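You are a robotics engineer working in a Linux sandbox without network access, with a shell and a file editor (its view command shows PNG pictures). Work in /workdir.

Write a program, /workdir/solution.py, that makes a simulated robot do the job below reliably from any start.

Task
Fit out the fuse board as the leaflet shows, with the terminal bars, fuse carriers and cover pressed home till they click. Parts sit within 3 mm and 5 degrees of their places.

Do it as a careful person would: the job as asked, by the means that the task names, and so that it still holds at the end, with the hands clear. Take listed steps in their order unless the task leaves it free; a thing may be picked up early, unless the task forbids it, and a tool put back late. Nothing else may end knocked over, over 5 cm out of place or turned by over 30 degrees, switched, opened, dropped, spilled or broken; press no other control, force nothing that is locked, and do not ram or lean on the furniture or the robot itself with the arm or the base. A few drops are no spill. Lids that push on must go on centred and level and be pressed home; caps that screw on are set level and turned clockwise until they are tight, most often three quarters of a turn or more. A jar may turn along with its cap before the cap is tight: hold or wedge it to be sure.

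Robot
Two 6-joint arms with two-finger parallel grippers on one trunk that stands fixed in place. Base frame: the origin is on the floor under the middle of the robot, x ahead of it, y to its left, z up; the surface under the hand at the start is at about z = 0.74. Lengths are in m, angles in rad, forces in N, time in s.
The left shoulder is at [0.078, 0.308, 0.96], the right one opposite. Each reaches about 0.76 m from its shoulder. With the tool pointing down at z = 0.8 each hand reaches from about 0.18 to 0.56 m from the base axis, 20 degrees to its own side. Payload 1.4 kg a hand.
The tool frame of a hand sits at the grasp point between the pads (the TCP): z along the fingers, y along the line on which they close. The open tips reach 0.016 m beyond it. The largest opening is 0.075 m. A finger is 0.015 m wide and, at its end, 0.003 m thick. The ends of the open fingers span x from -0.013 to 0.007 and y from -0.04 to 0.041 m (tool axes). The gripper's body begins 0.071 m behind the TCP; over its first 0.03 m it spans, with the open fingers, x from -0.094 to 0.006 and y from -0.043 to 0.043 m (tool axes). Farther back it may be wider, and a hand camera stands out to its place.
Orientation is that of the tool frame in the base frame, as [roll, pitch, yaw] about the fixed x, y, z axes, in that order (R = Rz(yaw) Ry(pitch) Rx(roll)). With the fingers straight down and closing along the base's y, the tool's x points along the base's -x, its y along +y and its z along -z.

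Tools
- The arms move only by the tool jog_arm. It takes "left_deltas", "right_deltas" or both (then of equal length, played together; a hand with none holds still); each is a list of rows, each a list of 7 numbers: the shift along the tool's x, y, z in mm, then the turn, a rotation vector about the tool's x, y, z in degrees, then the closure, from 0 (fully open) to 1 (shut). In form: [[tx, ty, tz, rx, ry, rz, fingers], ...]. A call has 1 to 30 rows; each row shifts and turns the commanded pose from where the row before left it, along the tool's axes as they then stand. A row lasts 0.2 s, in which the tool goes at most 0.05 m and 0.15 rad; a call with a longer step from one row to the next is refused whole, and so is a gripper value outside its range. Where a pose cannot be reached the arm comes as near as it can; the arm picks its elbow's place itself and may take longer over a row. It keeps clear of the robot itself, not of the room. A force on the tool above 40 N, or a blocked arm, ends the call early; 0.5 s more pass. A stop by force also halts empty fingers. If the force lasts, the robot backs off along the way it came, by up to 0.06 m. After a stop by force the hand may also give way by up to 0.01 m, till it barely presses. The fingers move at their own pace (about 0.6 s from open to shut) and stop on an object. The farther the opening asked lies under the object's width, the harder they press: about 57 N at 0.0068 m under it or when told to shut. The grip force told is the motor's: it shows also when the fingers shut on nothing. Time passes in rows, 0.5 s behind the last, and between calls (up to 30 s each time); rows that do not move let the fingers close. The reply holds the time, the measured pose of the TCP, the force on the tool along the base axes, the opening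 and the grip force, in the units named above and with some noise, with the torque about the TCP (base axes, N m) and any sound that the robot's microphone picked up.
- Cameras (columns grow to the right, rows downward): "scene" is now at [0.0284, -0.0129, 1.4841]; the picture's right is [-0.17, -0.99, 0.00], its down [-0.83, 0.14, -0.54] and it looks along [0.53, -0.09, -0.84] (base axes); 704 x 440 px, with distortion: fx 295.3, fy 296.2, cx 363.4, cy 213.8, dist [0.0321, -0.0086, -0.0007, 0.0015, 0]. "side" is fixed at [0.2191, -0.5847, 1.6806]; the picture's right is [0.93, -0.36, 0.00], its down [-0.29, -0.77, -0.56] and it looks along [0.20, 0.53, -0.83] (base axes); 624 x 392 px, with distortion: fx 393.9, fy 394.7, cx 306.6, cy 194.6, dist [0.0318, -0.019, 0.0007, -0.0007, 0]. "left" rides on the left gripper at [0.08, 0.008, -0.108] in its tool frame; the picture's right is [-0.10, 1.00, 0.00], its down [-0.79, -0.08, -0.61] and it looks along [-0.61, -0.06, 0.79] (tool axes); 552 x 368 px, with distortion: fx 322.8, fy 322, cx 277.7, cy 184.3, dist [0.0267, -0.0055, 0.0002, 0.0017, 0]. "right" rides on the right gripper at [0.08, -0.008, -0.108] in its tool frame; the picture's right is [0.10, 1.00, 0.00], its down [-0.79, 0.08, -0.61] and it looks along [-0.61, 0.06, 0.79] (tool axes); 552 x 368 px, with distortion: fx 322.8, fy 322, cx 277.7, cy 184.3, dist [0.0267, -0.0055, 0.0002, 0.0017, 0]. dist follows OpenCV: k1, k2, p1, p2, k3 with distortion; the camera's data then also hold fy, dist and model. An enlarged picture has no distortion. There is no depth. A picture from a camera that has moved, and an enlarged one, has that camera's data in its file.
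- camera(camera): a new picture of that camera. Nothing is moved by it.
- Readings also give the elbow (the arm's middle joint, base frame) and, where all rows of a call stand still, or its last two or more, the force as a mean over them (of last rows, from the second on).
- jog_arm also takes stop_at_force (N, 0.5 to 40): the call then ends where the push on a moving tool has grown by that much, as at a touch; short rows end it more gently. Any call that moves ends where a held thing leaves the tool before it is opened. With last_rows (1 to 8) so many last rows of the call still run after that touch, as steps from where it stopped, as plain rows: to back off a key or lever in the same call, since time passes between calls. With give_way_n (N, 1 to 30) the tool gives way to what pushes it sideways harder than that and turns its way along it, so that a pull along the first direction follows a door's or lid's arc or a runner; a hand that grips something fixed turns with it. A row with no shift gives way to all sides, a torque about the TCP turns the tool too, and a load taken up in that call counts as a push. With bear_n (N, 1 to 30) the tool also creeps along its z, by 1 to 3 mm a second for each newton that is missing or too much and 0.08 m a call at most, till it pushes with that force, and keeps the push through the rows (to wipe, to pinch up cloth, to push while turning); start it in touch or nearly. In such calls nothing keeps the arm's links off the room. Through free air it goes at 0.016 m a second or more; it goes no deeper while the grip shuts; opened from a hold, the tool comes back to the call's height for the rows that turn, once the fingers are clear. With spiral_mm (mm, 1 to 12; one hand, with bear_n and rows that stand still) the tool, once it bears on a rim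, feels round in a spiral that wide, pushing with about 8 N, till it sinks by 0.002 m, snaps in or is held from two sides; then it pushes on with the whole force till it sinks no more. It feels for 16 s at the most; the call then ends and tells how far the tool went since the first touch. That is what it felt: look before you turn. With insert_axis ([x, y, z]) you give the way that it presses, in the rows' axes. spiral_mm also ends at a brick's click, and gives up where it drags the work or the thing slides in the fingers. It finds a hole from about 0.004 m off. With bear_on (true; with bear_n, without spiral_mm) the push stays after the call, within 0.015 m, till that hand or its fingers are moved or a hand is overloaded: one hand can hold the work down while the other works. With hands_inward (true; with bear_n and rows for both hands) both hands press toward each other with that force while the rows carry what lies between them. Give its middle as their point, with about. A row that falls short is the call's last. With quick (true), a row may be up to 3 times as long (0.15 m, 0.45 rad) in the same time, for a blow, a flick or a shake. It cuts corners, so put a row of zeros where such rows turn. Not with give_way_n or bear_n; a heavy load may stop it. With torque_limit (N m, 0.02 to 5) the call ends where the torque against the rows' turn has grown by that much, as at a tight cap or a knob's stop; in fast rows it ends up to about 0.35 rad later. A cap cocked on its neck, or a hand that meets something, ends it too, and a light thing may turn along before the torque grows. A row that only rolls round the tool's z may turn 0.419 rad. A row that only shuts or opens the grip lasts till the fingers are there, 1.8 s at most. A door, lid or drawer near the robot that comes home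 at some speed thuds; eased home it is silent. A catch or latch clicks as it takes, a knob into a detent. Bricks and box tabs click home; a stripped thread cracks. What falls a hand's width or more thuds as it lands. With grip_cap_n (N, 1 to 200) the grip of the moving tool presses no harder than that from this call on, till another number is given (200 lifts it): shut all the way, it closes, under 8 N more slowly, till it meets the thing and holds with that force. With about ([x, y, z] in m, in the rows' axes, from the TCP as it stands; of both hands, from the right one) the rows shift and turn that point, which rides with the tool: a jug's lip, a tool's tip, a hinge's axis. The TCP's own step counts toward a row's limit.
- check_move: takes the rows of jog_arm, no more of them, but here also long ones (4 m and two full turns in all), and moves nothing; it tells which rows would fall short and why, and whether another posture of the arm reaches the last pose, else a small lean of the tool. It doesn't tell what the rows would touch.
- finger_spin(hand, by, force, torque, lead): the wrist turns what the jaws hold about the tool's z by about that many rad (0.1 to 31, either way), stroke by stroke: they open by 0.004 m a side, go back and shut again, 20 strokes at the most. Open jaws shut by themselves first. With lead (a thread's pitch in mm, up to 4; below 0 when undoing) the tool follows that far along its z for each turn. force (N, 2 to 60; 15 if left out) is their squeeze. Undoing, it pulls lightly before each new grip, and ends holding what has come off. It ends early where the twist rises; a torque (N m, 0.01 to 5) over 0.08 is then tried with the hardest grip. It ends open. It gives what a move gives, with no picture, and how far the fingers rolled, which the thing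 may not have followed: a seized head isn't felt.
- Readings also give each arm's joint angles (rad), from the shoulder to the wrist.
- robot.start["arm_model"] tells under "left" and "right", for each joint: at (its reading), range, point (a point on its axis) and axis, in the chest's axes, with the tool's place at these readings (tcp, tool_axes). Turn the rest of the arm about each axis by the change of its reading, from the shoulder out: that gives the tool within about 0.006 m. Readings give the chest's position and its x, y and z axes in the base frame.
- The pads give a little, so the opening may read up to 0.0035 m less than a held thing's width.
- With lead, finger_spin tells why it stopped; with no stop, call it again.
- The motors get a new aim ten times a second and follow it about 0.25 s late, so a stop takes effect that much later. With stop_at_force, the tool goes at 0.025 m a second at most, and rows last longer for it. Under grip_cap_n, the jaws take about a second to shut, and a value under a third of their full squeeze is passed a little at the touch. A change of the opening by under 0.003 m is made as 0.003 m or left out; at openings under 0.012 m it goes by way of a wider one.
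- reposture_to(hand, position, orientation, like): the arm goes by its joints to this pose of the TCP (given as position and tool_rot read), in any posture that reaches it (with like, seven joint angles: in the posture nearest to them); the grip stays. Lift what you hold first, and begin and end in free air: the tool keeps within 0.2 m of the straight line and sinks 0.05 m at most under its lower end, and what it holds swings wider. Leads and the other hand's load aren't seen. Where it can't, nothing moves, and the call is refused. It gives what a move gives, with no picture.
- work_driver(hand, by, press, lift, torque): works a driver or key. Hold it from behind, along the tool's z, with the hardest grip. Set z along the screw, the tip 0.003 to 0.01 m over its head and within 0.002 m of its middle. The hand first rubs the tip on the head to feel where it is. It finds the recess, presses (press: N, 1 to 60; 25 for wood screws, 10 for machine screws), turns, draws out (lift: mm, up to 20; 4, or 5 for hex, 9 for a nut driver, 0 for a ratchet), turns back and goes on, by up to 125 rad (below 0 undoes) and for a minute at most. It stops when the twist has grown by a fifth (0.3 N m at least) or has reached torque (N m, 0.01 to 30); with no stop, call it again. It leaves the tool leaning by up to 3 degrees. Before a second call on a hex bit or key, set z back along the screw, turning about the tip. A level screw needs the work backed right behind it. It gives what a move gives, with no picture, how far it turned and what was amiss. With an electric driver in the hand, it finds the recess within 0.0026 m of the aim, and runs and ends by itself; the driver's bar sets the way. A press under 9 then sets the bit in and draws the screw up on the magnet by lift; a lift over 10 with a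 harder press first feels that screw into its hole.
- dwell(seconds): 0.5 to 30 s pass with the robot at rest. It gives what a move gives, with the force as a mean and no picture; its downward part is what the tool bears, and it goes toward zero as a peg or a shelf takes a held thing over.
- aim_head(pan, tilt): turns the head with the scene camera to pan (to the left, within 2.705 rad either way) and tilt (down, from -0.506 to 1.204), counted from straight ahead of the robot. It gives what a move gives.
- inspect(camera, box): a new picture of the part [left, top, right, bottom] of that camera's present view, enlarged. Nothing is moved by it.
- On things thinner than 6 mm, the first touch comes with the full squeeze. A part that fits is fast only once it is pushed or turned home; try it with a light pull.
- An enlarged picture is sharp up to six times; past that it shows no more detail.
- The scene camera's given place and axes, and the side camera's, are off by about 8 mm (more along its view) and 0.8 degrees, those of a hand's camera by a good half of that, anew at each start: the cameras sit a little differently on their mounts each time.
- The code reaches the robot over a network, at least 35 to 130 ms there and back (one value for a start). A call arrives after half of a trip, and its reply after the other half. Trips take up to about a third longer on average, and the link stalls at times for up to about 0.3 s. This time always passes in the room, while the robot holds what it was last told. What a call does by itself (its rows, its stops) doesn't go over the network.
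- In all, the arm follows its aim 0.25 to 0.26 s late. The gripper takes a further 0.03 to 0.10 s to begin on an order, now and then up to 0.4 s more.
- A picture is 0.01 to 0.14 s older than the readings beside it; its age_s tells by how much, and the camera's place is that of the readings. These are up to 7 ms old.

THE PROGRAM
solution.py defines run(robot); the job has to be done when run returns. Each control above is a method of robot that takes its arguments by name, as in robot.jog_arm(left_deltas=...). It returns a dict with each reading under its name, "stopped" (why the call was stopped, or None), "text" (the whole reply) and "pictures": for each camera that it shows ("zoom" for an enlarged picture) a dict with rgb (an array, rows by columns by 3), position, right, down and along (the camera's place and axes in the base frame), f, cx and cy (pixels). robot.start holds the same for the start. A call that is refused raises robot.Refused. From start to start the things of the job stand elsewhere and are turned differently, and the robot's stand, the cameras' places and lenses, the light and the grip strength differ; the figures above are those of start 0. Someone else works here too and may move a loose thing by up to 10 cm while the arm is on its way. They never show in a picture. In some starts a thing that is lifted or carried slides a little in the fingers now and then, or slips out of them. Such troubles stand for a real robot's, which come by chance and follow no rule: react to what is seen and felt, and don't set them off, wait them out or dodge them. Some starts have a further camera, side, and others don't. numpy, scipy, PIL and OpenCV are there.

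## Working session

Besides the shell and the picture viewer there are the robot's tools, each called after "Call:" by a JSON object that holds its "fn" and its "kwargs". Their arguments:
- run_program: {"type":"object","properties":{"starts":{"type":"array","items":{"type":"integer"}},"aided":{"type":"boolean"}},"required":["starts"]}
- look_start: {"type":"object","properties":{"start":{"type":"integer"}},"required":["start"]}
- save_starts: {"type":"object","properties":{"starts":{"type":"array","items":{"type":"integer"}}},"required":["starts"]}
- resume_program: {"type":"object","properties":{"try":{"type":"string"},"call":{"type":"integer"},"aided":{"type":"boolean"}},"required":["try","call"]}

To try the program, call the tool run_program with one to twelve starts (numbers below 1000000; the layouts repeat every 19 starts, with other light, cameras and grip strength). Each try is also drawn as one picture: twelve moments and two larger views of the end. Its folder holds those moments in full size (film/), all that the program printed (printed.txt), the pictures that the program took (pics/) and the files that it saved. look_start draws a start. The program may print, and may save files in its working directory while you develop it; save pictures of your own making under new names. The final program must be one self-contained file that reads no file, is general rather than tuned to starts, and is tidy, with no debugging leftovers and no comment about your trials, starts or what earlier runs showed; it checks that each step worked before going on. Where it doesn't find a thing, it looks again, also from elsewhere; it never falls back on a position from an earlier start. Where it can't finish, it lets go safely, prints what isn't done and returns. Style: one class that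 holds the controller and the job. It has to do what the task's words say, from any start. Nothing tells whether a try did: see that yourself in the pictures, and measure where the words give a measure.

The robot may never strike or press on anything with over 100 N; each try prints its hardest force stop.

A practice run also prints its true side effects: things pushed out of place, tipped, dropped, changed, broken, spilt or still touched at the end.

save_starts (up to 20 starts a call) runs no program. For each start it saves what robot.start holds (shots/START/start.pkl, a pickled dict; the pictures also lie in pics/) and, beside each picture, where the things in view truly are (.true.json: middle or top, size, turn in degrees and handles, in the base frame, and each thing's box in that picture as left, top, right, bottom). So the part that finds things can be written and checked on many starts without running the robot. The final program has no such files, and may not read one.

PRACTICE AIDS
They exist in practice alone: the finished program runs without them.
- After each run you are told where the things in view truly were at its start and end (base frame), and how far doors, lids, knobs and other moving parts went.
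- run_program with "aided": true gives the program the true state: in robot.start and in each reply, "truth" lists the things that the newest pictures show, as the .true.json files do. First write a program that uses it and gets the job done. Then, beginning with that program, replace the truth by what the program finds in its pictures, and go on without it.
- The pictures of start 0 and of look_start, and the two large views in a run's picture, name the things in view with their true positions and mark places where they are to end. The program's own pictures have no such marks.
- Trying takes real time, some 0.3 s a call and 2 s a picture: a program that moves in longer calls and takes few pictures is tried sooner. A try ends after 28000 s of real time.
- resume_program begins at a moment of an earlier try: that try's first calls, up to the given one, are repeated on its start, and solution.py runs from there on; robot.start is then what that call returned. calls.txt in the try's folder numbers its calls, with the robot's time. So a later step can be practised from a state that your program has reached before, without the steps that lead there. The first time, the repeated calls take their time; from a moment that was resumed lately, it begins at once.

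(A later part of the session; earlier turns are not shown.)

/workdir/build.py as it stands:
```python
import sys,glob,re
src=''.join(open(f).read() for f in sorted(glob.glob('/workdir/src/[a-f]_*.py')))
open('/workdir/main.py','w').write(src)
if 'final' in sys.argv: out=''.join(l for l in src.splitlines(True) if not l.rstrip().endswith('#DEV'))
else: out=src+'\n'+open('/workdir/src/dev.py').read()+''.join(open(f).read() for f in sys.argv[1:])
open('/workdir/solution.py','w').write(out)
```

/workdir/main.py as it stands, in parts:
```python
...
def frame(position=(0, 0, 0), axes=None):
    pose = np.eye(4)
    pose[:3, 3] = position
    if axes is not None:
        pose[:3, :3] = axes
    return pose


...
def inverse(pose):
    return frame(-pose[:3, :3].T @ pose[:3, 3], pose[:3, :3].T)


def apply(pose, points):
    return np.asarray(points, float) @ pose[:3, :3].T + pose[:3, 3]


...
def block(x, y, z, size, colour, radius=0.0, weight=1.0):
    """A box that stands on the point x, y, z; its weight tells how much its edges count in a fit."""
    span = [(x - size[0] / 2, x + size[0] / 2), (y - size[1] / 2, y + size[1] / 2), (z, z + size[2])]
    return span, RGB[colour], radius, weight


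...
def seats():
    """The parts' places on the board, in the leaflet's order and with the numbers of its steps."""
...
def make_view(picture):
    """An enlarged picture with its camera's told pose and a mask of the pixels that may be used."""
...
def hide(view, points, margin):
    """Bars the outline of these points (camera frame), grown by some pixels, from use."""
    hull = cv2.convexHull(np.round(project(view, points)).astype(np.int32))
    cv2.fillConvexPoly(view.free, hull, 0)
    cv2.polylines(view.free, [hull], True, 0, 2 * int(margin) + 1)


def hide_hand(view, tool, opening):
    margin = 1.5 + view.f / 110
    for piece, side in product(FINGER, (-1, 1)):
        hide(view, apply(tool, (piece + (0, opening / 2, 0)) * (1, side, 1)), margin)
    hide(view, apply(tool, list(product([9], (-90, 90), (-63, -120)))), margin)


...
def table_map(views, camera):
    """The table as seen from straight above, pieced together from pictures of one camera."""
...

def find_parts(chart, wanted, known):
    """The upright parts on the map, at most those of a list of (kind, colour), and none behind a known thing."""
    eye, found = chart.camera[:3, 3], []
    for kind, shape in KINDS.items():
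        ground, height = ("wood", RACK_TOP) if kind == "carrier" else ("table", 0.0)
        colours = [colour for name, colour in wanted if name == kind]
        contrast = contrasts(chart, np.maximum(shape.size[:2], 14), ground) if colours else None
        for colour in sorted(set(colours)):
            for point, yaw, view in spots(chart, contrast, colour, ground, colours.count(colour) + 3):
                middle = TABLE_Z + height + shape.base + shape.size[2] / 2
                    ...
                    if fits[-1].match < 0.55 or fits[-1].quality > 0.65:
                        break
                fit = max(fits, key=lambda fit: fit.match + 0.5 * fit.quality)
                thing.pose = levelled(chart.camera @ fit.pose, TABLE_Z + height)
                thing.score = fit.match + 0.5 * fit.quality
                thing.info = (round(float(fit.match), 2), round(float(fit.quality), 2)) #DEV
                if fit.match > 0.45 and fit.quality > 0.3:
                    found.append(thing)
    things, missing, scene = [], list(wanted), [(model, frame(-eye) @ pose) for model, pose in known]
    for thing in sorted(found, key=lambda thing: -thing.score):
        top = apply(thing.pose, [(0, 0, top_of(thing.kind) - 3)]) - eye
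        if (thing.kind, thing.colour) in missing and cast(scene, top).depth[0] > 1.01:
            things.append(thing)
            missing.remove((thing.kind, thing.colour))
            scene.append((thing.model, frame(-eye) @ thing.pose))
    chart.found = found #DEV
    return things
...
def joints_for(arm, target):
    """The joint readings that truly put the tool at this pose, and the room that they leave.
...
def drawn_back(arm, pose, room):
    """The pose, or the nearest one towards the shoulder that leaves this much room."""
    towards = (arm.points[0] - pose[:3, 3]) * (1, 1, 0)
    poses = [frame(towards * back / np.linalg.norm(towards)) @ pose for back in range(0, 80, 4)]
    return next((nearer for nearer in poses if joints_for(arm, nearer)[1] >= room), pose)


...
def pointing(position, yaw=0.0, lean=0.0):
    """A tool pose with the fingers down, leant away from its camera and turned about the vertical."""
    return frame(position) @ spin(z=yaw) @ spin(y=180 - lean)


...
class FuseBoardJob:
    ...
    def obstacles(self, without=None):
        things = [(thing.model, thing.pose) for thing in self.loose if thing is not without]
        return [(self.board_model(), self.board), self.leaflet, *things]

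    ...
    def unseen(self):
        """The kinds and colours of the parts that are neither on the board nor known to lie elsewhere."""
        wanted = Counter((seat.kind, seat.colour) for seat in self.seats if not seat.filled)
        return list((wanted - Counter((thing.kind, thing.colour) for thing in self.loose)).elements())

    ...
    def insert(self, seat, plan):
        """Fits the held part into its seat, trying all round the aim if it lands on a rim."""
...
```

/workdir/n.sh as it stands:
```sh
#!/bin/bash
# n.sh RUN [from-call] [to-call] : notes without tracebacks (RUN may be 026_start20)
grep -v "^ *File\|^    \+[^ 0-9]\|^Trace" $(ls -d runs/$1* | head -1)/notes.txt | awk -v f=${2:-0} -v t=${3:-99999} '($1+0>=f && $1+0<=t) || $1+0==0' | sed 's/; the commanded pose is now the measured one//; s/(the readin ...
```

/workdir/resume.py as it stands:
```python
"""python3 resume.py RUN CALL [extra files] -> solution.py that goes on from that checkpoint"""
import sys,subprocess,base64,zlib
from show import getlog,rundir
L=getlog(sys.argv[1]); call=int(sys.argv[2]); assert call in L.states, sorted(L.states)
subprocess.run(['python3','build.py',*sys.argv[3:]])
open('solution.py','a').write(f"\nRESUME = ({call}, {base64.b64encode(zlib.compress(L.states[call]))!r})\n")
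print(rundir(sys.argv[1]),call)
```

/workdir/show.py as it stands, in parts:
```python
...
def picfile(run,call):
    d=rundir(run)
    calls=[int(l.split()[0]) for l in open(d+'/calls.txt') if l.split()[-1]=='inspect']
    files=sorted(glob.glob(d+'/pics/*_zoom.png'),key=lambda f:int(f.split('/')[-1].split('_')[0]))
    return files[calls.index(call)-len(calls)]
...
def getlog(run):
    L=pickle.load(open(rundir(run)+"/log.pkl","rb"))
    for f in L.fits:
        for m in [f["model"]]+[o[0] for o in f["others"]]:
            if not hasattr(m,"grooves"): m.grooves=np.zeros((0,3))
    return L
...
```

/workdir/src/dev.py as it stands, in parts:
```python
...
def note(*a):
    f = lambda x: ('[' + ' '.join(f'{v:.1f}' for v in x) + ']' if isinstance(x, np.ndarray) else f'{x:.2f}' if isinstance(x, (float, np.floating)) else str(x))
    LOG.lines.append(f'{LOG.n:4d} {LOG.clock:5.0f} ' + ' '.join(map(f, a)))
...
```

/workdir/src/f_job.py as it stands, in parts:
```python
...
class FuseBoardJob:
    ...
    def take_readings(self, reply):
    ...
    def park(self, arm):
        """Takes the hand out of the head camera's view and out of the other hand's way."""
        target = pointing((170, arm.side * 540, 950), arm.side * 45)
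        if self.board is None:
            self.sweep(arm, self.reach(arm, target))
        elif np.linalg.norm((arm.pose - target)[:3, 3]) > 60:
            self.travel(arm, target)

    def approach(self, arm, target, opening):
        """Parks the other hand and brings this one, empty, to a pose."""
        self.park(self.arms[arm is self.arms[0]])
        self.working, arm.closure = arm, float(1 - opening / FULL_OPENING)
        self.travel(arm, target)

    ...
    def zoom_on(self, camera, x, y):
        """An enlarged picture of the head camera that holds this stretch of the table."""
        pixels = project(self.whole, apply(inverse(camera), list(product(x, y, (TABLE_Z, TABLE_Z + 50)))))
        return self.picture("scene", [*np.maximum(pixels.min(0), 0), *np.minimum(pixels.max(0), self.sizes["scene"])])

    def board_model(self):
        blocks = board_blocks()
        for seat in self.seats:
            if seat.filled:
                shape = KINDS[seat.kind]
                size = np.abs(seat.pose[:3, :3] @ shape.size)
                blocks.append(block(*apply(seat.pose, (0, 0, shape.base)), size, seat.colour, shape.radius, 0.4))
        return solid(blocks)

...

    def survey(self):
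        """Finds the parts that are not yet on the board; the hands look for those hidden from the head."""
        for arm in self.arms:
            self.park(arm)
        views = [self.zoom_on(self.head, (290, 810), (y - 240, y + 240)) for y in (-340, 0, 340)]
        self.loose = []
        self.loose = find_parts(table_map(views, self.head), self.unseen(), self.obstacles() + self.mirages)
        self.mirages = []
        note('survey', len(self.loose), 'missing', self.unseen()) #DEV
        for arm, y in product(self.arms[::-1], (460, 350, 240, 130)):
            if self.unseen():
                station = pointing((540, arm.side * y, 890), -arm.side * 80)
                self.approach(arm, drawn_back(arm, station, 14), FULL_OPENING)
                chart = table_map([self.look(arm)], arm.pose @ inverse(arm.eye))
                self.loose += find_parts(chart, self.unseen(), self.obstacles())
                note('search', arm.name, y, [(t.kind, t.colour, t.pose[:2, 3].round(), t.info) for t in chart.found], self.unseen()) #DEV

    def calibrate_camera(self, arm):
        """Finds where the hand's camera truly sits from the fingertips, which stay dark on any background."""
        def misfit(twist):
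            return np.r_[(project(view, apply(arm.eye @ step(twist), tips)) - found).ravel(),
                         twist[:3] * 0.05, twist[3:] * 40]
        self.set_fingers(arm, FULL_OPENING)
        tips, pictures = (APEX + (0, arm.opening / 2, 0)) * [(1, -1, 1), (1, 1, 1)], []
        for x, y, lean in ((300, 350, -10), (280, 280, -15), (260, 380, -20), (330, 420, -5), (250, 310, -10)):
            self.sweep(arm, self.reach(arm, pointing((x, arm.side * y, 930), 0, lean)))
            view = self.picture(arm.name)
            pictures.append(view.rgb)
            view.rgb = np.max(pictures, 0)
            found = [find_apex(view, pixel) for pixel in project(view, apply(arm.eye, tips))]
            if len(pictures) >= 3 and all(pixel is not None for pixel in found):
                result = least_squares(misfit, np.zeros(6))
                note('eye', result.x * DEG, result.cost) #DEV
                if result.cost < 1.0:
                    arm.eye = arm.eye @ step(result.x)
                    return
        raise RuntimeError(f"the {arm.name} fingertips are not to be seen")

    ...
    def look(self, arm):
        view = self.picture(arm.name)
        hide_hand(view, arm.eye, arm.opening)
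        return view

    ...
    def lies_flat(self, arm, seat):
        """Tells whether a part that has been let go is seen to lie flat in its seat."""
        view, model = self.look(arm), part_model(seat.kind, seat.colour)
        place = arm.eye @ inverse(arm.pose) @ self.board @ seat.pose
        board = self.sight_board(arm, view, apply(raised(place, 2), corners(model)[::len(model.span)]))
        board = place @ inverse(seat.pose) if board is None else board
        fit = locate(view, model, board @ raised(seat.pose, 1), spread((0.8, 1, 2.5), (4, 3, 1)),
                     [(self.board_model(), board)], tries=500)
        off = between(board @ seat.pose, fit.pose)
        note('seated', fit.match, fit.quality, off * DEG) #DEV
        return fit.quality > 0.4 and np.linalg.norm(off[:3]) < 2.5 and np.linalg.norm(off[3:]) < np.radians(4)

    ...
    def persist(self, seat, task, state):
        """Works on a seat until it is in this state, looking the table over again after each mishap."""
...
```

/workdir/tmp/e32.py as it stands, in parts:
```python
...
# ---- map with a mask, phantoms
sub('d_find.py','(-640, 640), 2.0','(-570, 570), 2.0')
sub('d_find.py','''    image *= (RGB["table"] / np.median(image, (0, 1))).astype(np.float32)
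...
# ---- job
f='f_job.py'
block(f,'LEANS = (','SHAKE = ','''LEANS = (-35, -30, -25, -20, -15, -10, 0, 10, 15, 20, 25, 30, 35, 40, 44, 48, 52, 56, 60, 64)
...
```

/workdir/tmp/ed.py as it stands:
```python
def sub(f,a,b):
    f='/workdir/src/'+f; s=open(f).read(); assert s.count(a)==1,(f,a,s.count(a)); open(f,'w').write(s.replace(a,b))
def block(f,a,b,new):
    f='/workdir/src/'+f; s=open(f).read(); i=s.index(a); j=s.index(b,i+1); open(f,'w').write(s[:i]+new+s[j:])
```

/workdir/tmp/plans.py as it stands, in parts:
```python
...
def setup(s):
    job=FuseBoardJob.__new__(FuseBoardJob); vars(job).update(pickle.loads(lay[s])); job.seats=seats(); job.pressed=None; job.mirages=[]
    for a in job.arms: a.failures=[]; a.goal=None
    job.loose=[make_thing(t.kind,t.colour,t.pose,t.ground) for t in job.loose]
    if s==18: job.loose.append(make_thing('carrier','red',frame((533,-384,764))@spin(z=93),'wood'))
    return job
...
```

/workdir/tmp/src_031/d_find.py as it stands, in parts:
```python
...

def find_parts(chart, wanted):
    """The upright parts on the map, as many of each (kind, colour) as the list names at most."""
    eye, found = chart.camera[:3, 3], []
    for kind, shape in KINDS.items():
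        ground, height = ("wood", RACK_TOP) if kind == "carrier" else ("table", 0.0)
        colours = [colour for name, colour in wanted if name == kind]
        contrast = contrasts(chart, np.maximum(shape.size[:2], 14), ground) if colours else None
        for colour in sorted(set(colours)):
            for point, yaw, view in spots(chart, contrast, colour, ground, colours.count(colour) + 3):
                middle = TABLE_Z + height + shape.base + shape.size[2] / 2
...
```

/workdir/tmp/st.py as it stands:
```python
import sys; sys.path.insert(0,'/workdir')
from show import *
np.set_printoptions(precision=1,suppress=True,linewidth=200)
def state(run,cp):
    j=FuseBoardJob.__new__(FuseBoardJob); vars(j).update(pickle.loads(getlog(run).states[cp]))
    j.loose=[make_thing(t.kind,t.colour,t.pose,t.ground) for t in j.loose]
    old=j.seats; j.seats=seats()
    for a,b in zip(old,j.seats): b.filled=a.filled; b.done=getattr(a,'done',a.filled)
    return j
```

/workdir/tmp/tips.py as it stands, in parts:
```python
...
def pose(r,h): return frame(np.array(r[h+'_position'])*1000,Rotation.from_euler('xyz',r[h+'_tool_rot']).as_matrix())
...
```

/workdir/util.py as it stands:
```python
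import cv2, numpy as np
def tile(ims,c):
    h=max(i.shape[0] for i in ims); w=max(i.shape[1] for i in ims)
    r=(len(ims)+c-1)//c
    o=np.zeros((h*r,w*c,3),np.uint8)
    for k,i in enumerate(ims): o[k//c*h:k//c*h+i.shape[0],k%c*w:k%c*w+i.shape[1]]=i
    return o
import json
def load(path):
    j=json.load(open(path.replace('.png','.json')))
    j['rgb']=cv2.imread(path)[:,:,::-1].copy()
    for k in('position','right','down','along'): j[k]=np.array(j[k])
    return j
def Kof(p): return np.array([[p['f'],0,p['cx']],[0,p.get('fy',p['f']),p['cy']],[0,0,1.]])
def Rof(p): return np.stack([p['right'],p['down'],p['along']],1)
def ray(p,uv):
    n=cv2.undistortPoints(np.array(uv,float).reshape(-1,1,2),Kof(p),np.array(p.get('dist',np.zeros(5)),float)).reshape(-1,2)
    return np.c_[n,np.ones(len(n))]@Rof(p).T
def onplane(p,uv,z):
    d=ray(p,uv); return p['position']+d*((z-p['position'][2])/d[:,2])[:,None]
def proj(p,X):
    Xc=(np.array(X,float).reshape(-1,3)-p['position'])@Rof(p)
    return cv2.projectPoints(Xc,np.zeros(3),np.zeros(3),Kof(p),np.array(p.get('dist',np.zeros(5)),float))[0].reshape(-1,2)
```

```bash
cd /workdir; cat > tmp/surv2.py <<'E'
import sys; sys.path.insert(0,'/workdir/tmp')
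from st import *
import main,glob
main.note=lambda *a:None
def chart(run,k=0):
    L=getlog(run); n=[int(l.split()[0]) for l in L.lines if ' survey ' in l][k]
    j=state(run,min(L.states)); return table_map([make_view(load(picfile(run,c))) for c in (n-2,n-1,n)],j.head),j
if __name__=='__main__':
  for run in sys.argv[1:]:
    ch,j=chart(run); j.loose=[]; wanted=j.unseen()
    j.loose=ts=find_parts(ch,wanted,j.obstacles())
    # what would be accepted if there were one more of each
    extra=[t for t in find_parts(ch,list(set(wanted)),j.obstacles())]
    print(run,'missing',j.unseen(),'weakest',[(t.kind,t.colour,t.info) for t in sorted(ts,key=lambda t:t.score)[:1]],'phantoms',[(t.kind,t.colour,t.info,t.pose[:2,3]) for t in extra],flush=True)
E
export OMP_NUM_THREADS=1 OPENBLAS_NUM_THREADS=1; (python3 tmp/surv2.py 027_start{38..47} > tmp/p1.txt & python3 tmp/surv2.py 028_start{48..56} > tmp/p2.txt; wait); cat tmp/p1.txt tmp/p2.txt | cut -c1-300
```

```text
028_start48 missing [] weakest [('carrier', 'red', (0.69, 0.79))] phantoms [('cover', 'brown', (0.57, 0.66), array([598.1, -15.8])), ('carrier', 'red', (0.56, 0.4), array([ 394. , -359.2])), ('carrier', 'white', (0.47, 0.48), array([475.9,  53.8]))]
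028_start49 missing [] weakest [('bar', 'brass', (0.7, 0.98))] phantoms [('cover', 'brown', (0.5, 0.56), array([600.4,  84.8]))]
028_start50 missing [] weakest [('carrier', 'yellow', (0.77, 0.79))] phantoms [('cover', 'brown', (0.58, 0.9), array([ 568.1, -367.9])), ('carrier', 'white', (0.46, 0.44), array([473.3, 136.2]))]
028_start51 missing [] weakest [('carrier', 'yellow', (0.71, 0.79))] phantoms [('cover', 'brown', (0.61, 0.62), array([579.8, -24.3])), ('carrier', 'white', (0.46, 0.47), array([457.8,  21.7])), ('carrier', 'red', (0.49, 0.4), array([ 406.6, -411.9]))]
028_start52 missing [] weakest [('bar', 'brass', (0.57, 0.9))] phantoms [('cover', 'brown', (0.52, 0.66), array([587.1,  98.5]))]
028_start53 missing [] weakest [('carrier', 'yellow', (0.61, 0.96))] phantoms [('cover', 'brown', (0.56, 0.52), array([592.8, -32.3])), ('carrier', 'red', (0.51, 0.42), array([ 384.3, -184.1])), ('carrier', 'white', (0.47, 0.44), array([472.2,  65.6]))]
028_start54 missing [] weakest [('bar', 'brass', (0.62, 0.96))] phantoms [('cover', 'brown', (0.5, 0.54), array([ 702.3, -337.3])), ('carrier', 'white', (0.46, 0.5), array([474.8, -50.4]))]
028_start55 missing [] weakest [('carrier', 'white', (0.77, 0.76))] phantoms [('cover', 'brown', (0.52, 0.59), array([589.1, -28.3]))]
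028_start56 missing [] weakest [('bar', 'brass', (0.64, 0.98))] phantoms [('cover', 'brown', (0.5, 0.69), array([ 637.1, -162.7])), ('carrier', 'white', (0.47, 0.38), array([468.6, 104.2]))]Traceback (most recent call last):
  File "/workdir/tmp/surv2.py", line 11, in <module>
    j.loose=ts=find_parts(ch,wanted,j.obstacles())
                                    ~~~~~~~~~~~^^
  File "/workdir/main.py", line 903, in obstacles
    return [(self.board_model(), self.board), self.leaflet, *things]
                                              ^^^^^^^^^^^^
AttributeError: 'FuseBoardJob' object has no attribute 'leaflet'
```

```bash
cd /workdir; cat > tmp/s1.py <<'E'
def script(job):
    for seat in job.seats[:2]: job.persist(seat, job.fill, "filled")
    for seat in job.seats[:2]: job.persist(seat, job.push_home, "done")
E
python3 resume.py 031_start84 184 tmp/s1.py
```

```text
/workdir/runs/031_start84 184
```

Call:
{"fn": "resume_program", "kwargs": {"try": "031_start84", "call": 184}}

```text
start 84: the program ran to its end; ended at 805 s after 139 calls; force stops 0; side effects: none; picture: runs/032_start84/film.png
truly, at the start (base frame, m): green fuse shield middle [0.393, 0.3, 0.747], turned -81.0 degrees; red fuse shield middle [0.553, 0.339, 0.747], turned -87.0 degrees; white fuse shield middle [0.408, 0.395, 0.747], turned -75.0 degrees; blue fuse shield middle [0.403, 0.117, 0.747], turned -92.0 degrees; red fuse shield middle [0.479, 0.255, 0.747], turned -76.0 degrees; yellow fuse shield middle [0.48, 0.38, 0.747], turned -94.0 degrees; white fuse shield middle [0.541, 0.427, 0.747], turned -105.0 degrees; blue fuse shield middle [0.553, 0.235, 0.747], turned -103.0 degrees; green fuse carrier middle [0.488, -0.386, 0.767], turned -85.0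 degrees; red fuse carrier middle [0.476, -0.231, 0.767], turned -85.0 degrees; white fuse carrier middle [0.56, -0.276, 0.767], turned -85.0 degrees; blue fuse carrier middle [0.484, -0.334, 0.767], turned -85.0 degrees; red fuse carrier middle [0.568, -0.38, 0.767], turned -85.0 degrees; yellow fuse carrier middle [0.555, -0.224, 0.767], turned -85.0 degrees; white fuse carrier middle [0.48, -0.282, 0.767], turned -85.0 degrees; blue fuse carrier middle [0.564, -0.328, 0.767], turned -85.0 degrees
truly, at the end (base frame, m): green fuse shield middle [0.393, 0.3, 0.747], turned -81.0 degrees; red fuse shield middle [0.553, 0.339, 0.747], turned -87.0 degrees; white fuse shield middle [0.408, 0.395, 0.747], turned -75.0 degrees; blue fuse shield middle [0.403, 0.117, 0.747], turned -92.0 degrees; red fuse shield middle [0.479, 0.255, 0.747], turned -76.0 degrees; yellow fuse shield middle [0.48, 0.38, 0.747], turned -94.0 degrees; white fuse shield middle [0.541, 0.427, 0.747], turned -105.0 degrees; blue fuse shield middle [0.553, 0.235, 0.747], turned -103.0 degrees; green fuse carrier middle [0.488, -0.386, 0.767], turned -85.0 degrees; red fuse carrier middle [0.476, -0.231, 0.767], turned -85.0 degrees; white fuse carrier middle [0.56, -0.276, 0.767], turned -85.0 degrees; blue fuse carrier middle [0.484, -0.334, 0.767], turned -85.0 degrees; red fuse carrier middle [0.568, -0.38, 0.767], turned -85.0 degrees; yellow fuse carrier middle [0.555, -0.224, 0.767], turned -85.0 degrees; white fuse carrier middle [0.48, -0.282, 0.767], turned -85.0 degrees; blue fuse carrier middle [0.562, -0.328, 0.767], turned -86.0 degrees
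terminal bar 2: there is no brass bar to be seen
terminal bar 2: the left arm cannot reach [540. 130. 890.]
terminal bar 2: the left arm cannot reach [540. 130. 890.]
```

```bash
cd /workdir; ./n.sh 032 | grep -v settle | cut -c1-260
```

```text
 185   448 checkpoint
 185   448 MISHAP there is no brass bar to be seen
 192   458 survey 17 missing [('bar', 'brass')]
 195   483 search right 460 [] [('bar', 'brass')]
 197   487 search right 350 [] [('bar', 'brass')]
 199   491 search right 240 [] [('bar', 'brass')]
 201   495 search right 130 [] [('bar', 'brass')]
 206   513 search left 460 [] [('bar', 'brass')]
 208   516 search left 350 [('bar', 'brass', array([486., 377.]), (0.46, 0.35))] [('bar', 'brass')]
 210   520 search left 240 [] [('bar', 'brass')]
 211   524 MISHAP the left arm cannot reach [540. 130. 890.]
 217   534 survey 17 missing [('bar', 'brass')]
 220   557 search right 460 [] [('bar', 'brass')]
 222   560 search right 350 [] [('bar', 'brass')]
 224   564 search right 240 [] [('bar', 'brass')]
 226   568 search right 130 [] [('bar', 'brass')]
 231   585 search left 460 [('bar', 'brass', array([578., 183.]), (0.46, 0.42))] [('bar', 'brass')]
 233   589 search left 350 [] [('bar', 'brass')]
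 235   592 search left 240 [] [('bar', 'brass')]
 236   596 MISHAP the left arm cannot reach [540. 130. 890.]
 242   606 survey 17 missing [('bar', 'brass')]
 245   630 search right 460 [] [('bar', 'brass')]
 247   633 search right 350 [('bar', 'brass', array([ 609., -321.]), (0.58, 0.63))] []
 248   636 checkpoint
 248   636 == relay [609.5 -321.4] right 20 8 0 18.00 104.74 [405.0 -120.0] 0.00
 252   649 loose 0.60 0.54 [-0.6 2.6 -1.4 0.0 0.1 -0.1]
 254   651 loose 0.65 0.60 [0.5 -0.4 -0.1 -0.1 0.0 0.1]
 256   656 gripped [0.8 -0.5 2.6] 9.00
 264   679 bear 2 [0.0 0.0] [-1.5 -1.2 1.4] [-0.4 -1.3 1.3] [-0.0 0.3 0.0] None
 265   680 eased [-0.4 -0.8 0.9]
 267   684 == terminal bar 2 right -30 0 0 24.00 41.10 tilt -6.00
 269   687 loose 0.62 0.96 [-1.0 -0.0 1.4 0.1 0.1 0.1]
 271   690 loose 0.53 0.90 [0.5 0.1 -0.0 0.0 0.0 0.0]
 273   694 gripped [0.3 -0.1 1.5] 9.30
 280   714 held 0.72 0.88 [-0.1 0.4 0.6 0.2 -0.1 -0.1]
 280   714 held 0.76 0.88 [-0.1 0.5 0.7 0.5 -0.1 -0.1]
 280   714 board 0.84 0.76 [-0.1 1.4 -0.7 0.7 0.0 0.2] [0.3 0.2 0.3 0.2 0.2 0.1]
 283   718 held 0.68 0.82 [-0.1 0.5 0.5 0.3 -0.1 0.1]
 283   718 held 0.73 0.82 [-0.1 0.5 0.6 0.6 -0.1 0.0]
 283   718 board 0.81 0.76 [-1.2 1.1 -0.3 0.4 -0.1 0.3] [0.3 0.2 0.3 0.2 0.2 0.1]
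 283   718 off [0.6 -1.8 11.6]
 288   730 bear 4 [0.0 0.0] [1.6 0.4 3.7] [0.6 -0.1 2.8] [-0.1 -0.1 0.1] False
 289   731 eased [1.1 -0.2 1.5]
 292   736 board 0.82 0.84 [-0.3 0.1 -0.1 -0.1 0.0 0.2] [0.2 0.3 0.4 0.2 0.2 0.1]
 292   736 seated 0.75 0.81 [0.4 0.2 2.4 -0.0 -0.5 -0.1]
 293   737 checkpoint
 293   737 == push terminal bar 1 left [0.0 -35.0 0.0] 17.72
 299   756 board 0.73 0.56 [0.7 -1.5 0.6 0.0 0.1 -0.0] [0.2 0.2 0.2 0.2 0.2 0.1]
 303   764 bear 4 [0.0 0.0] [4.8 -3.4 3.5] [-0.0 -0.7 3.1] [0.2 0.1 -0.1] False
 304   766 TEXT heard: snap
 304   766 bear 10 [0.0 0.0] [0.5 -1.2 11.9] [-1.7 -1.3 3.5] [0.2 0.4 0.3] True
 308   771 board 0.67 0.57 [-0.7 0.5 -0.4 -0.1 -0.1 -0.1] [0.2 0.2 0.2 0.2 0.2 0.1]
 308   771 seated 0.72 0.95 [-0.1 -0.0 1.5 0.1 -4.2 0.1]
 309   773 checkpoint
 309   773 == push terminal bar 2 right [5.2 -39.8 14.4] 16.70
 315   790 board 0.72 0.66 [0.3 2.1 -1.2 -0.2 -0.0 -0.2] [0.1 0.2 0.2 0.1 0.1 0.0]
 319   799 bear 4 [0.0 0.0] [-2.0 -1.6 4.0] [-0.1 1.2 2.0] [-0.3 -0.3 0.0] False
 320   801 TEXT heard: snap
 320   801 bear 10 [0.0 0.0] [2.6 1.2 10.9] [-1.1 1.7 1.8] [-0.1 0.3 -0.1] True
 323   805 board 0.79 0.67 [-0.0 -0.0 -0.1 -0.0 -0.0 -0.2] [0.1 0.2 0.2 0.1 0.1 0.1]
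 323   805 seated 0.69 0.93 [-0.5 -0.0 1.5 -0.0 -3.6 0.1]
 323   805 cpu 90.77 MB 219.23
```

```bash
cd /workdir; python3 show.py 032 195,197,199,247,252,254 3 "" 0.8
```

```text
(no output)
```

View /workdir/tmp/a.png

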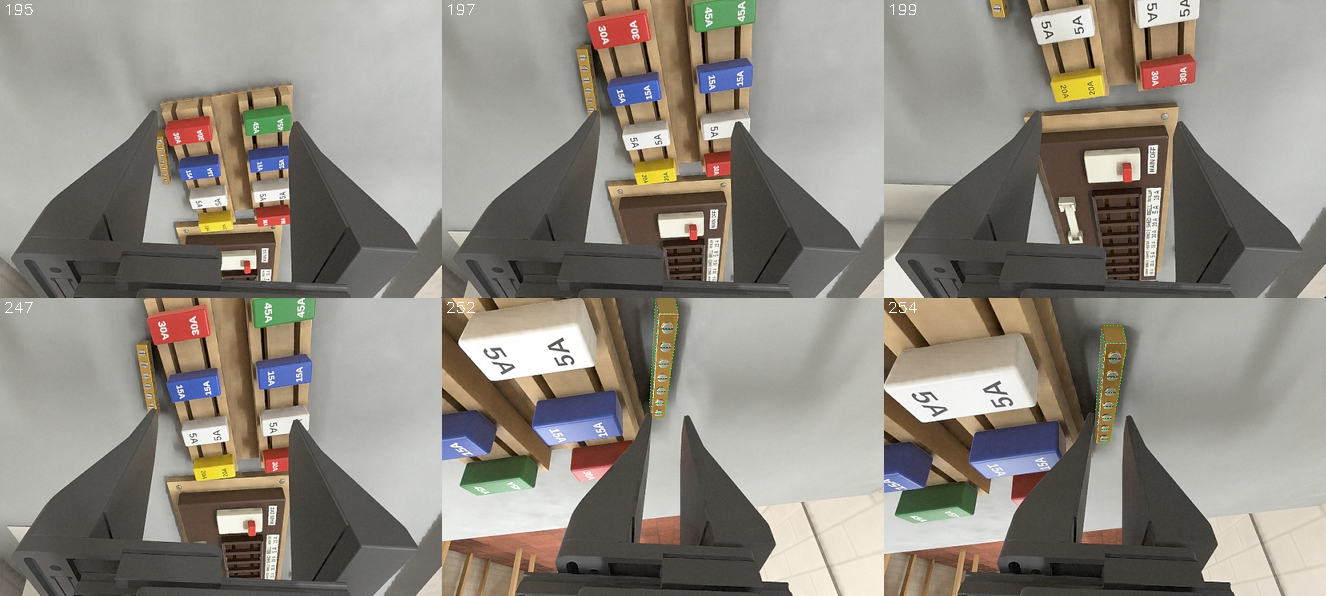

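```bash
cd /workdir/tmp; cat > e33.py <<'E'
from ed import *
f='f_job.py'
block(f,'    def survey(self):','    def calibrate_camera','''    def take_stock(self, views, camera):
        """Adds the parts that these pictures show beside the things that are known already."""
        for view, (model, pose) in product(views, self.obstacles() + self.mirages):
            for span in model.span:
                hide(view, apply(inverse(camera) @ pose, list(product(*span))), 1)
        chart = table_map(views, camera)
        self.loose += find_parts(chart, self.unseen())
        note('stock', len(self.loose), [(t.kind, t.colour, t.pose[:2, 3].round(), t.info) for t in chart.found if len(views) == 1], self.unseen()) #DEV

    def survey(self):
        """Finds the parts that are not yet on the board; the hands look for those hidden from the head."""
        for arm in self.arms:
            self.park(arm)
        self.loose = []
        self.take_stock([self.zoom_on(self.head, (290, 810), (y - 240, y + 240)) for y in (-340, 0, 340)], self.head)
        self.mirages = []
        note('survey', len(self.loose)) #DEV
        for arm, (x, y) in product(self.arms[::-1], ((540, 470), (540, 380), (530, 290), (490, 200), (440, 110))):
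            if self.unseen():
                self.approach(arm, drawn_back(arm, pointing((x, arm.side * y, 880), -arm.side * 80), 12), 0)
                self.take_stock([self.look(arm)], arm.pose @ inverse(arm.eye))

''')
sub('d_find.py','''def find_parts(chart, wanted, known):
    """The upright parts on the map, at most those of a list of (kind, colour), and none behind a known thing."""''','''def find_parts(chart, wanted):
    """The upright parts on the map, as many of each (kind, colour) as the list names at most."""''')
sub('d_find.py','[], list(wanted), [(model, frame(-eye) @ pose) for model, pose in known]','[], list(wanted), []')
E
python3 e33.py; cd ..; python3 build.py; cat > tmp/t.py <<'E'
import sys; sys.path.insert(0,'/workdir/tmp')
from plans import *
for s in range(19):
    job=setup(s); o=[]
    for arm,(x,y) in product(job.arms[::-1], ((540, 470), (540, 380), (530, 290), (490, 200), (440, 110))):
        p=drawn_back(arm, pointing((x, arm.side * y, 880), -arm.side * 80), 12); o.append(f'{p[0,3]:.0f}/{joints_for(arm,p)[1]:.0f}')
    if s%3==0 or any('-' in a for a in o): print(s,*o)
from st import *
import main
main.note=lambda *a:print(*a)
L=getlog('032'); j=state('032',248); j.mirages=[]
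C={c[0]:c for c in L.calls}; keep=[t for t in j.loose if t.kind!='bar']
for c in (195,197,199,220,222,245,247,206,208,210,231):
    arm=j.arms[0 if c in(206,208,210,231) else 1]; j.take_readings(C[c-1][3]); j.loose=list(keep)
    v=make_view(load(picfile('032',c))); hide_hand(v,arm.eye,arm.opening); print(c,end=' '); j.take_stock([v],arm.pose@inverse(arm.eye))
    if c==197: cv2.imwrite('tmp/a.png',(v.rgb*(0.4+0.6*v.free[...,None]))[...,::-1].astype(np.uint8))
E
python3 tmp/t.py
```

```text
0 525/13 540/13 530/17 490/24 440/27 532/12 540/16 530/19 490/26 440/28
3 540/17 540/24 530/27 490/33 440/35 502/12 512/12 506/13 486/13 440/14
6 510/14 524/12 518/14 490/17 440/19 514/12 528/13 530/12 490/21 440/25
9 517/14 532/13 530/14 490/23 440/26 510/14 524/13 522/14 490/19 440/23
12 517/12 532/12 530/13 490/22 440/25 514/13 524/13 522/13 490/18 440/21
15 525/12 536/13 530/15 490/23 440/25 495/13 508/12 506/13 486/13 440/16
18 506/13 516/14 514/14 490/16 440/19 510/13 524/14 526/13 490/20 440/24
195 stock 18 [('bar', 'brass', array([ 608., -326.]), (0.6, 0.83))] []
197 stock 18 [('bar', 'brass', array([ 610., -324.]), (0.64, 0.64)), ('bar', 'brass', array([ 612., -310.]), (0.56, 0.62))] []
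199 stock 17 [] [('bar', 'brass')]
220 stock 18 [('bar', 'brass', array([ 609., -316.]), (0.46, 0.6))] []
222 stock 18 [('bar', 'brass', array([ 608., -333.]), (0.55, 0.6)), ('bar', 'brass', array([ 609., -322.]), (0.64, 0.64))] []
245 stock 18 [('bar', 'brass', array([ 608., -326.]), (0.56, 0.83))] []
247 stock 18 [('bar', 'brass', array([ 608., -332.]), (0.53, 0.65)), ('bar', 'brass', array([ 611., -310.]), (0.55, 0.67))] []
206 stock 17 [] [('bar', 'brass')]
208 stock 17 [] [('bar', 'brass')]
210 stock 17 [] [('bar', 'brass')]
231 stock 17 [] [('bar', 'brass')]
```

```bash
cd /workdir; python3 tmp/carstat.py 031 shield | cut -c1-200; ./n.sh 031_start78 | grep -B1 "seated.* 0.00 " | head -20
```

```text
t76 1 left 10: 4(1) S q0.90 z0.2 p-0.3 r-0.1
t76 2 left 15: 4(0) S q0.00 z-0.9 p-0.0 r0.7
t76 3 left 15: 4(1) S q1.00 z1.0 p0.2 r-0.0
t76 4 left 20: 4(0) S q1.00 z-0.2 p-0.1 r0.3
t76 push 2 left [0.0 -30.0 0.0] 20.03: 4(1) S q0.97 z1.2 p0.2 r-0.2
t76 5 left 25: 4(1) S q0.86 z-0.5 p-0.0 r0.4
t76 6 left 30: 4(1) S q0.00 z-0.1 p0.1 r0.3
t76 7 left 35: 4(0) S q1.00 z-0.2 p0.1 r-0.2
t76 8 left 40: 4(1) S q0.89 z0.0 p2.2 r0.3
t76 push 6 left [0.0 -35.0 0.0] 18.07: 4(0) S q0.95 z0.9 p0.2 r0.1
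t77 1 left 10: 4(6) 4(1) S q0.00 z-0.2 p-0.6 r0.1
t77 2 left 10: 4(0) S q1.00 z0.6 p0.5 r0.1
t77 3 left 15: 4(1) S q1.00 z-0.0 p0.1 r0.0
t77 4 left 15: 4(0) S q0.92 z0.6 p0.5 r0.3
t77 push 1 left [0.0 -10.0 0.0] 20.34: 4(1) S q1.00 z1.0 p0.1 r-0.1
t77 5 left 35 0 -15 40 39.26: 4(-0) S q0.73 z-0.5 p0.1 r0.3
t77 6 left 25: 4(1) S q1.00 z-0.3 p0.5 r0.0
t77 7 left 30: 4(-0) S q1.00 z-0.2 p0.1 r-0.1
t77 8 left 35: 4(-1) S q1.00 z0.4 p0.6 r-0.2
t78 1 left 10: 4(2) S q0.96 z-0.4 p0.1 r-0.1
t78 2 left 15: 4(1) S q0.97 z0.0 p-0.2 r0.0
t78 3 left 20: 4(1) S q1.00 z0.0 p-0.0 r0.1
t78 4 left 20: 4(0) S q1.00 z-0.1 p-0.1 r0.5
t78 5 left 25: !shield is not
t78 5 left 25: 4(2) S q0.83 z-0.0 p-0.1 r0.2
t78 6 left 30: 4(2) S q0.91 z-0.3 p0.1 r0.2
t78 7 left 35: 4(2) S q0.00 z-0.2 p-0.1 r0.3
t78 8 left 40: 4(0) S q0.90 z-0.2 p0.9 r-0.0
t78 push 7 left [0.0 -35.0 0.0] 17.60: 4(1) S q1.00 z0.1 p0.0 r-0.2
 694  1379 board 0.87 0.69 [0.3 -0.7 -0.4 0.1 -0.1 0.2] [0.0 0.1 0.1 0.1 0.1 0.0]
 694  1379 seated 0.89 0.00 [0.0 -0.0 -0.2 -0.1 0.3 -0.3]
--
1196  2289 board 0.52 0.54 [-1.0 0.1 0.5 -0.2 -0.1 -0.3] [0.3 0.3 0.3 0.1 0.2 0.1]
1196  2289 seated 0.70 0.00 [0.4 0.3 -3.3 -6.1 1.3 -0.2]
--
1216  2319 board 0.65 0.57 [-0.1 -0.4 -0.2 -0.2 0.1 -0.1] [0.2 0.2 0.2 0.1 0.2 0.1]
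1216  2319 seated 0.75 0.00 [0.4 0.3 -4.0 -7.1 1.2 0.2]
```

```bash
cd /workdir; ./n.sh 031_start78 590 612 | cut -c1-150; python3 show.py 031_start78 694,1196,1216 3 "" 0.8;  ./n.sh 031_start78 | grep -B3 "shield is not"
```

```text
 591  1196 held 0.85 1.00 [0.1 0.2 0.3 -0.0 0.2 -0.1]
 595  1204   settle [-0.6 1.1 -0.1]
 596  1204 held 0.91 0.95 [0.2 0.6 -0.1 0.2 0.1 -0.2]
 596  1204 board 0.88 0.67 [-0.3 0.8 0.5 -0.1 0.1 -0.1] [0.0 0.2 0.2 0.1 0.1 0.0]
 597  1206   settle [0.0 1.2 1.2]
 598  1208   settle [1.2 1.7 1.5]
 599  1210   settle [-0.4 0.6 0.1]
 600  1210 held 0.94 0.98 [0.1 0.5 0.1 0.1 0.2 -0.0]
 600  1210 board 0.88 0.69 [-0.3 -0.0 0.2 0.0 0.0 -0.0] [0.0 0.2 0.2 0.1 0.1 0.0]
 600  1210 off [-0.2 0.6 13.2]
 602  1216 bear 4 [0.0 0.0] [2.0 -1.0 5.0] [1.0 0.5 0.3] [-0.3 -0.2 -0.2] False
 603  1217 eased [1.0 -0.6 -0.8]
 607  1221 board 0.88 0.71 [-0.2 -0.2 -0.7 -0.0 -0.0 0.0] [0.0 0.1 0.2 0.1 0.1 0.0]
 607  1221 seated 0.90 1.00 [0.4 -0.2 -0.1 -0.1 0.5 -0.0]
 608  1223 checkpoint
 608  1223 == red shield of way 5 left 25 0 0 36.00 23.76
 611  1227 loose 0.08 0.00 [0.0 0.0 0.0 -0.0 -0.0 0.0]
 611  1227 MISHAP the red shield is not where it was
 608  1223 checkpoint
 608  1223 == red shield of way 5 left 25 0 0 36.00 23.76
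 611  1227 loose 0.08 0.00 [0.0 0.0 0.0 -0.0 -0.0 0.0]
 611  1227 MISHAP the red shield is not where it was
```

View /workdir/tmp/a.png

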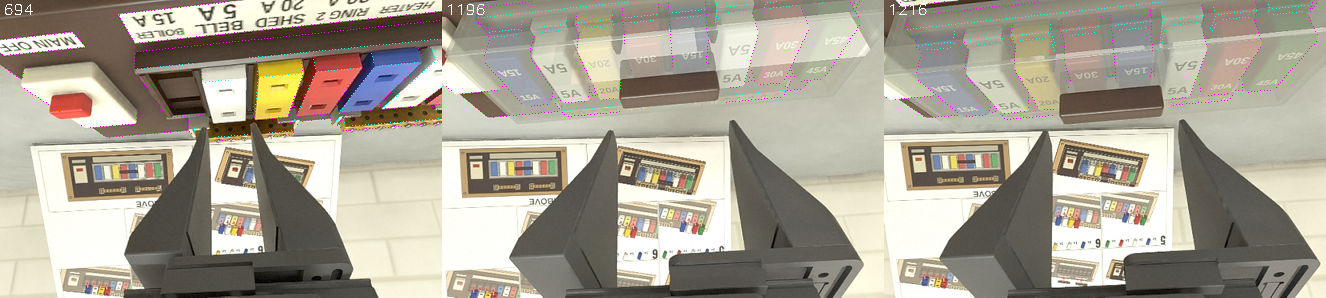

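```bash
cd /workdir/tmp; python3 - <<'E'
from ed import *
f='f_job.py'
sub(f,'''    def board_model(self):''','''    def board_model(self, without=None):''')
sub(f,'''            if seat.filled:
                shape''','''            if seat.filled and seat is not without:
                shape''')
sub(f,'''                     [(self.board_model(), board)], tries=500)''','''                     [(self.board_model(seat), board)], tries=500)''')
E
cd ..; python3 build.py; cp -r src tmp/src_033
```

```text
(no output)
```

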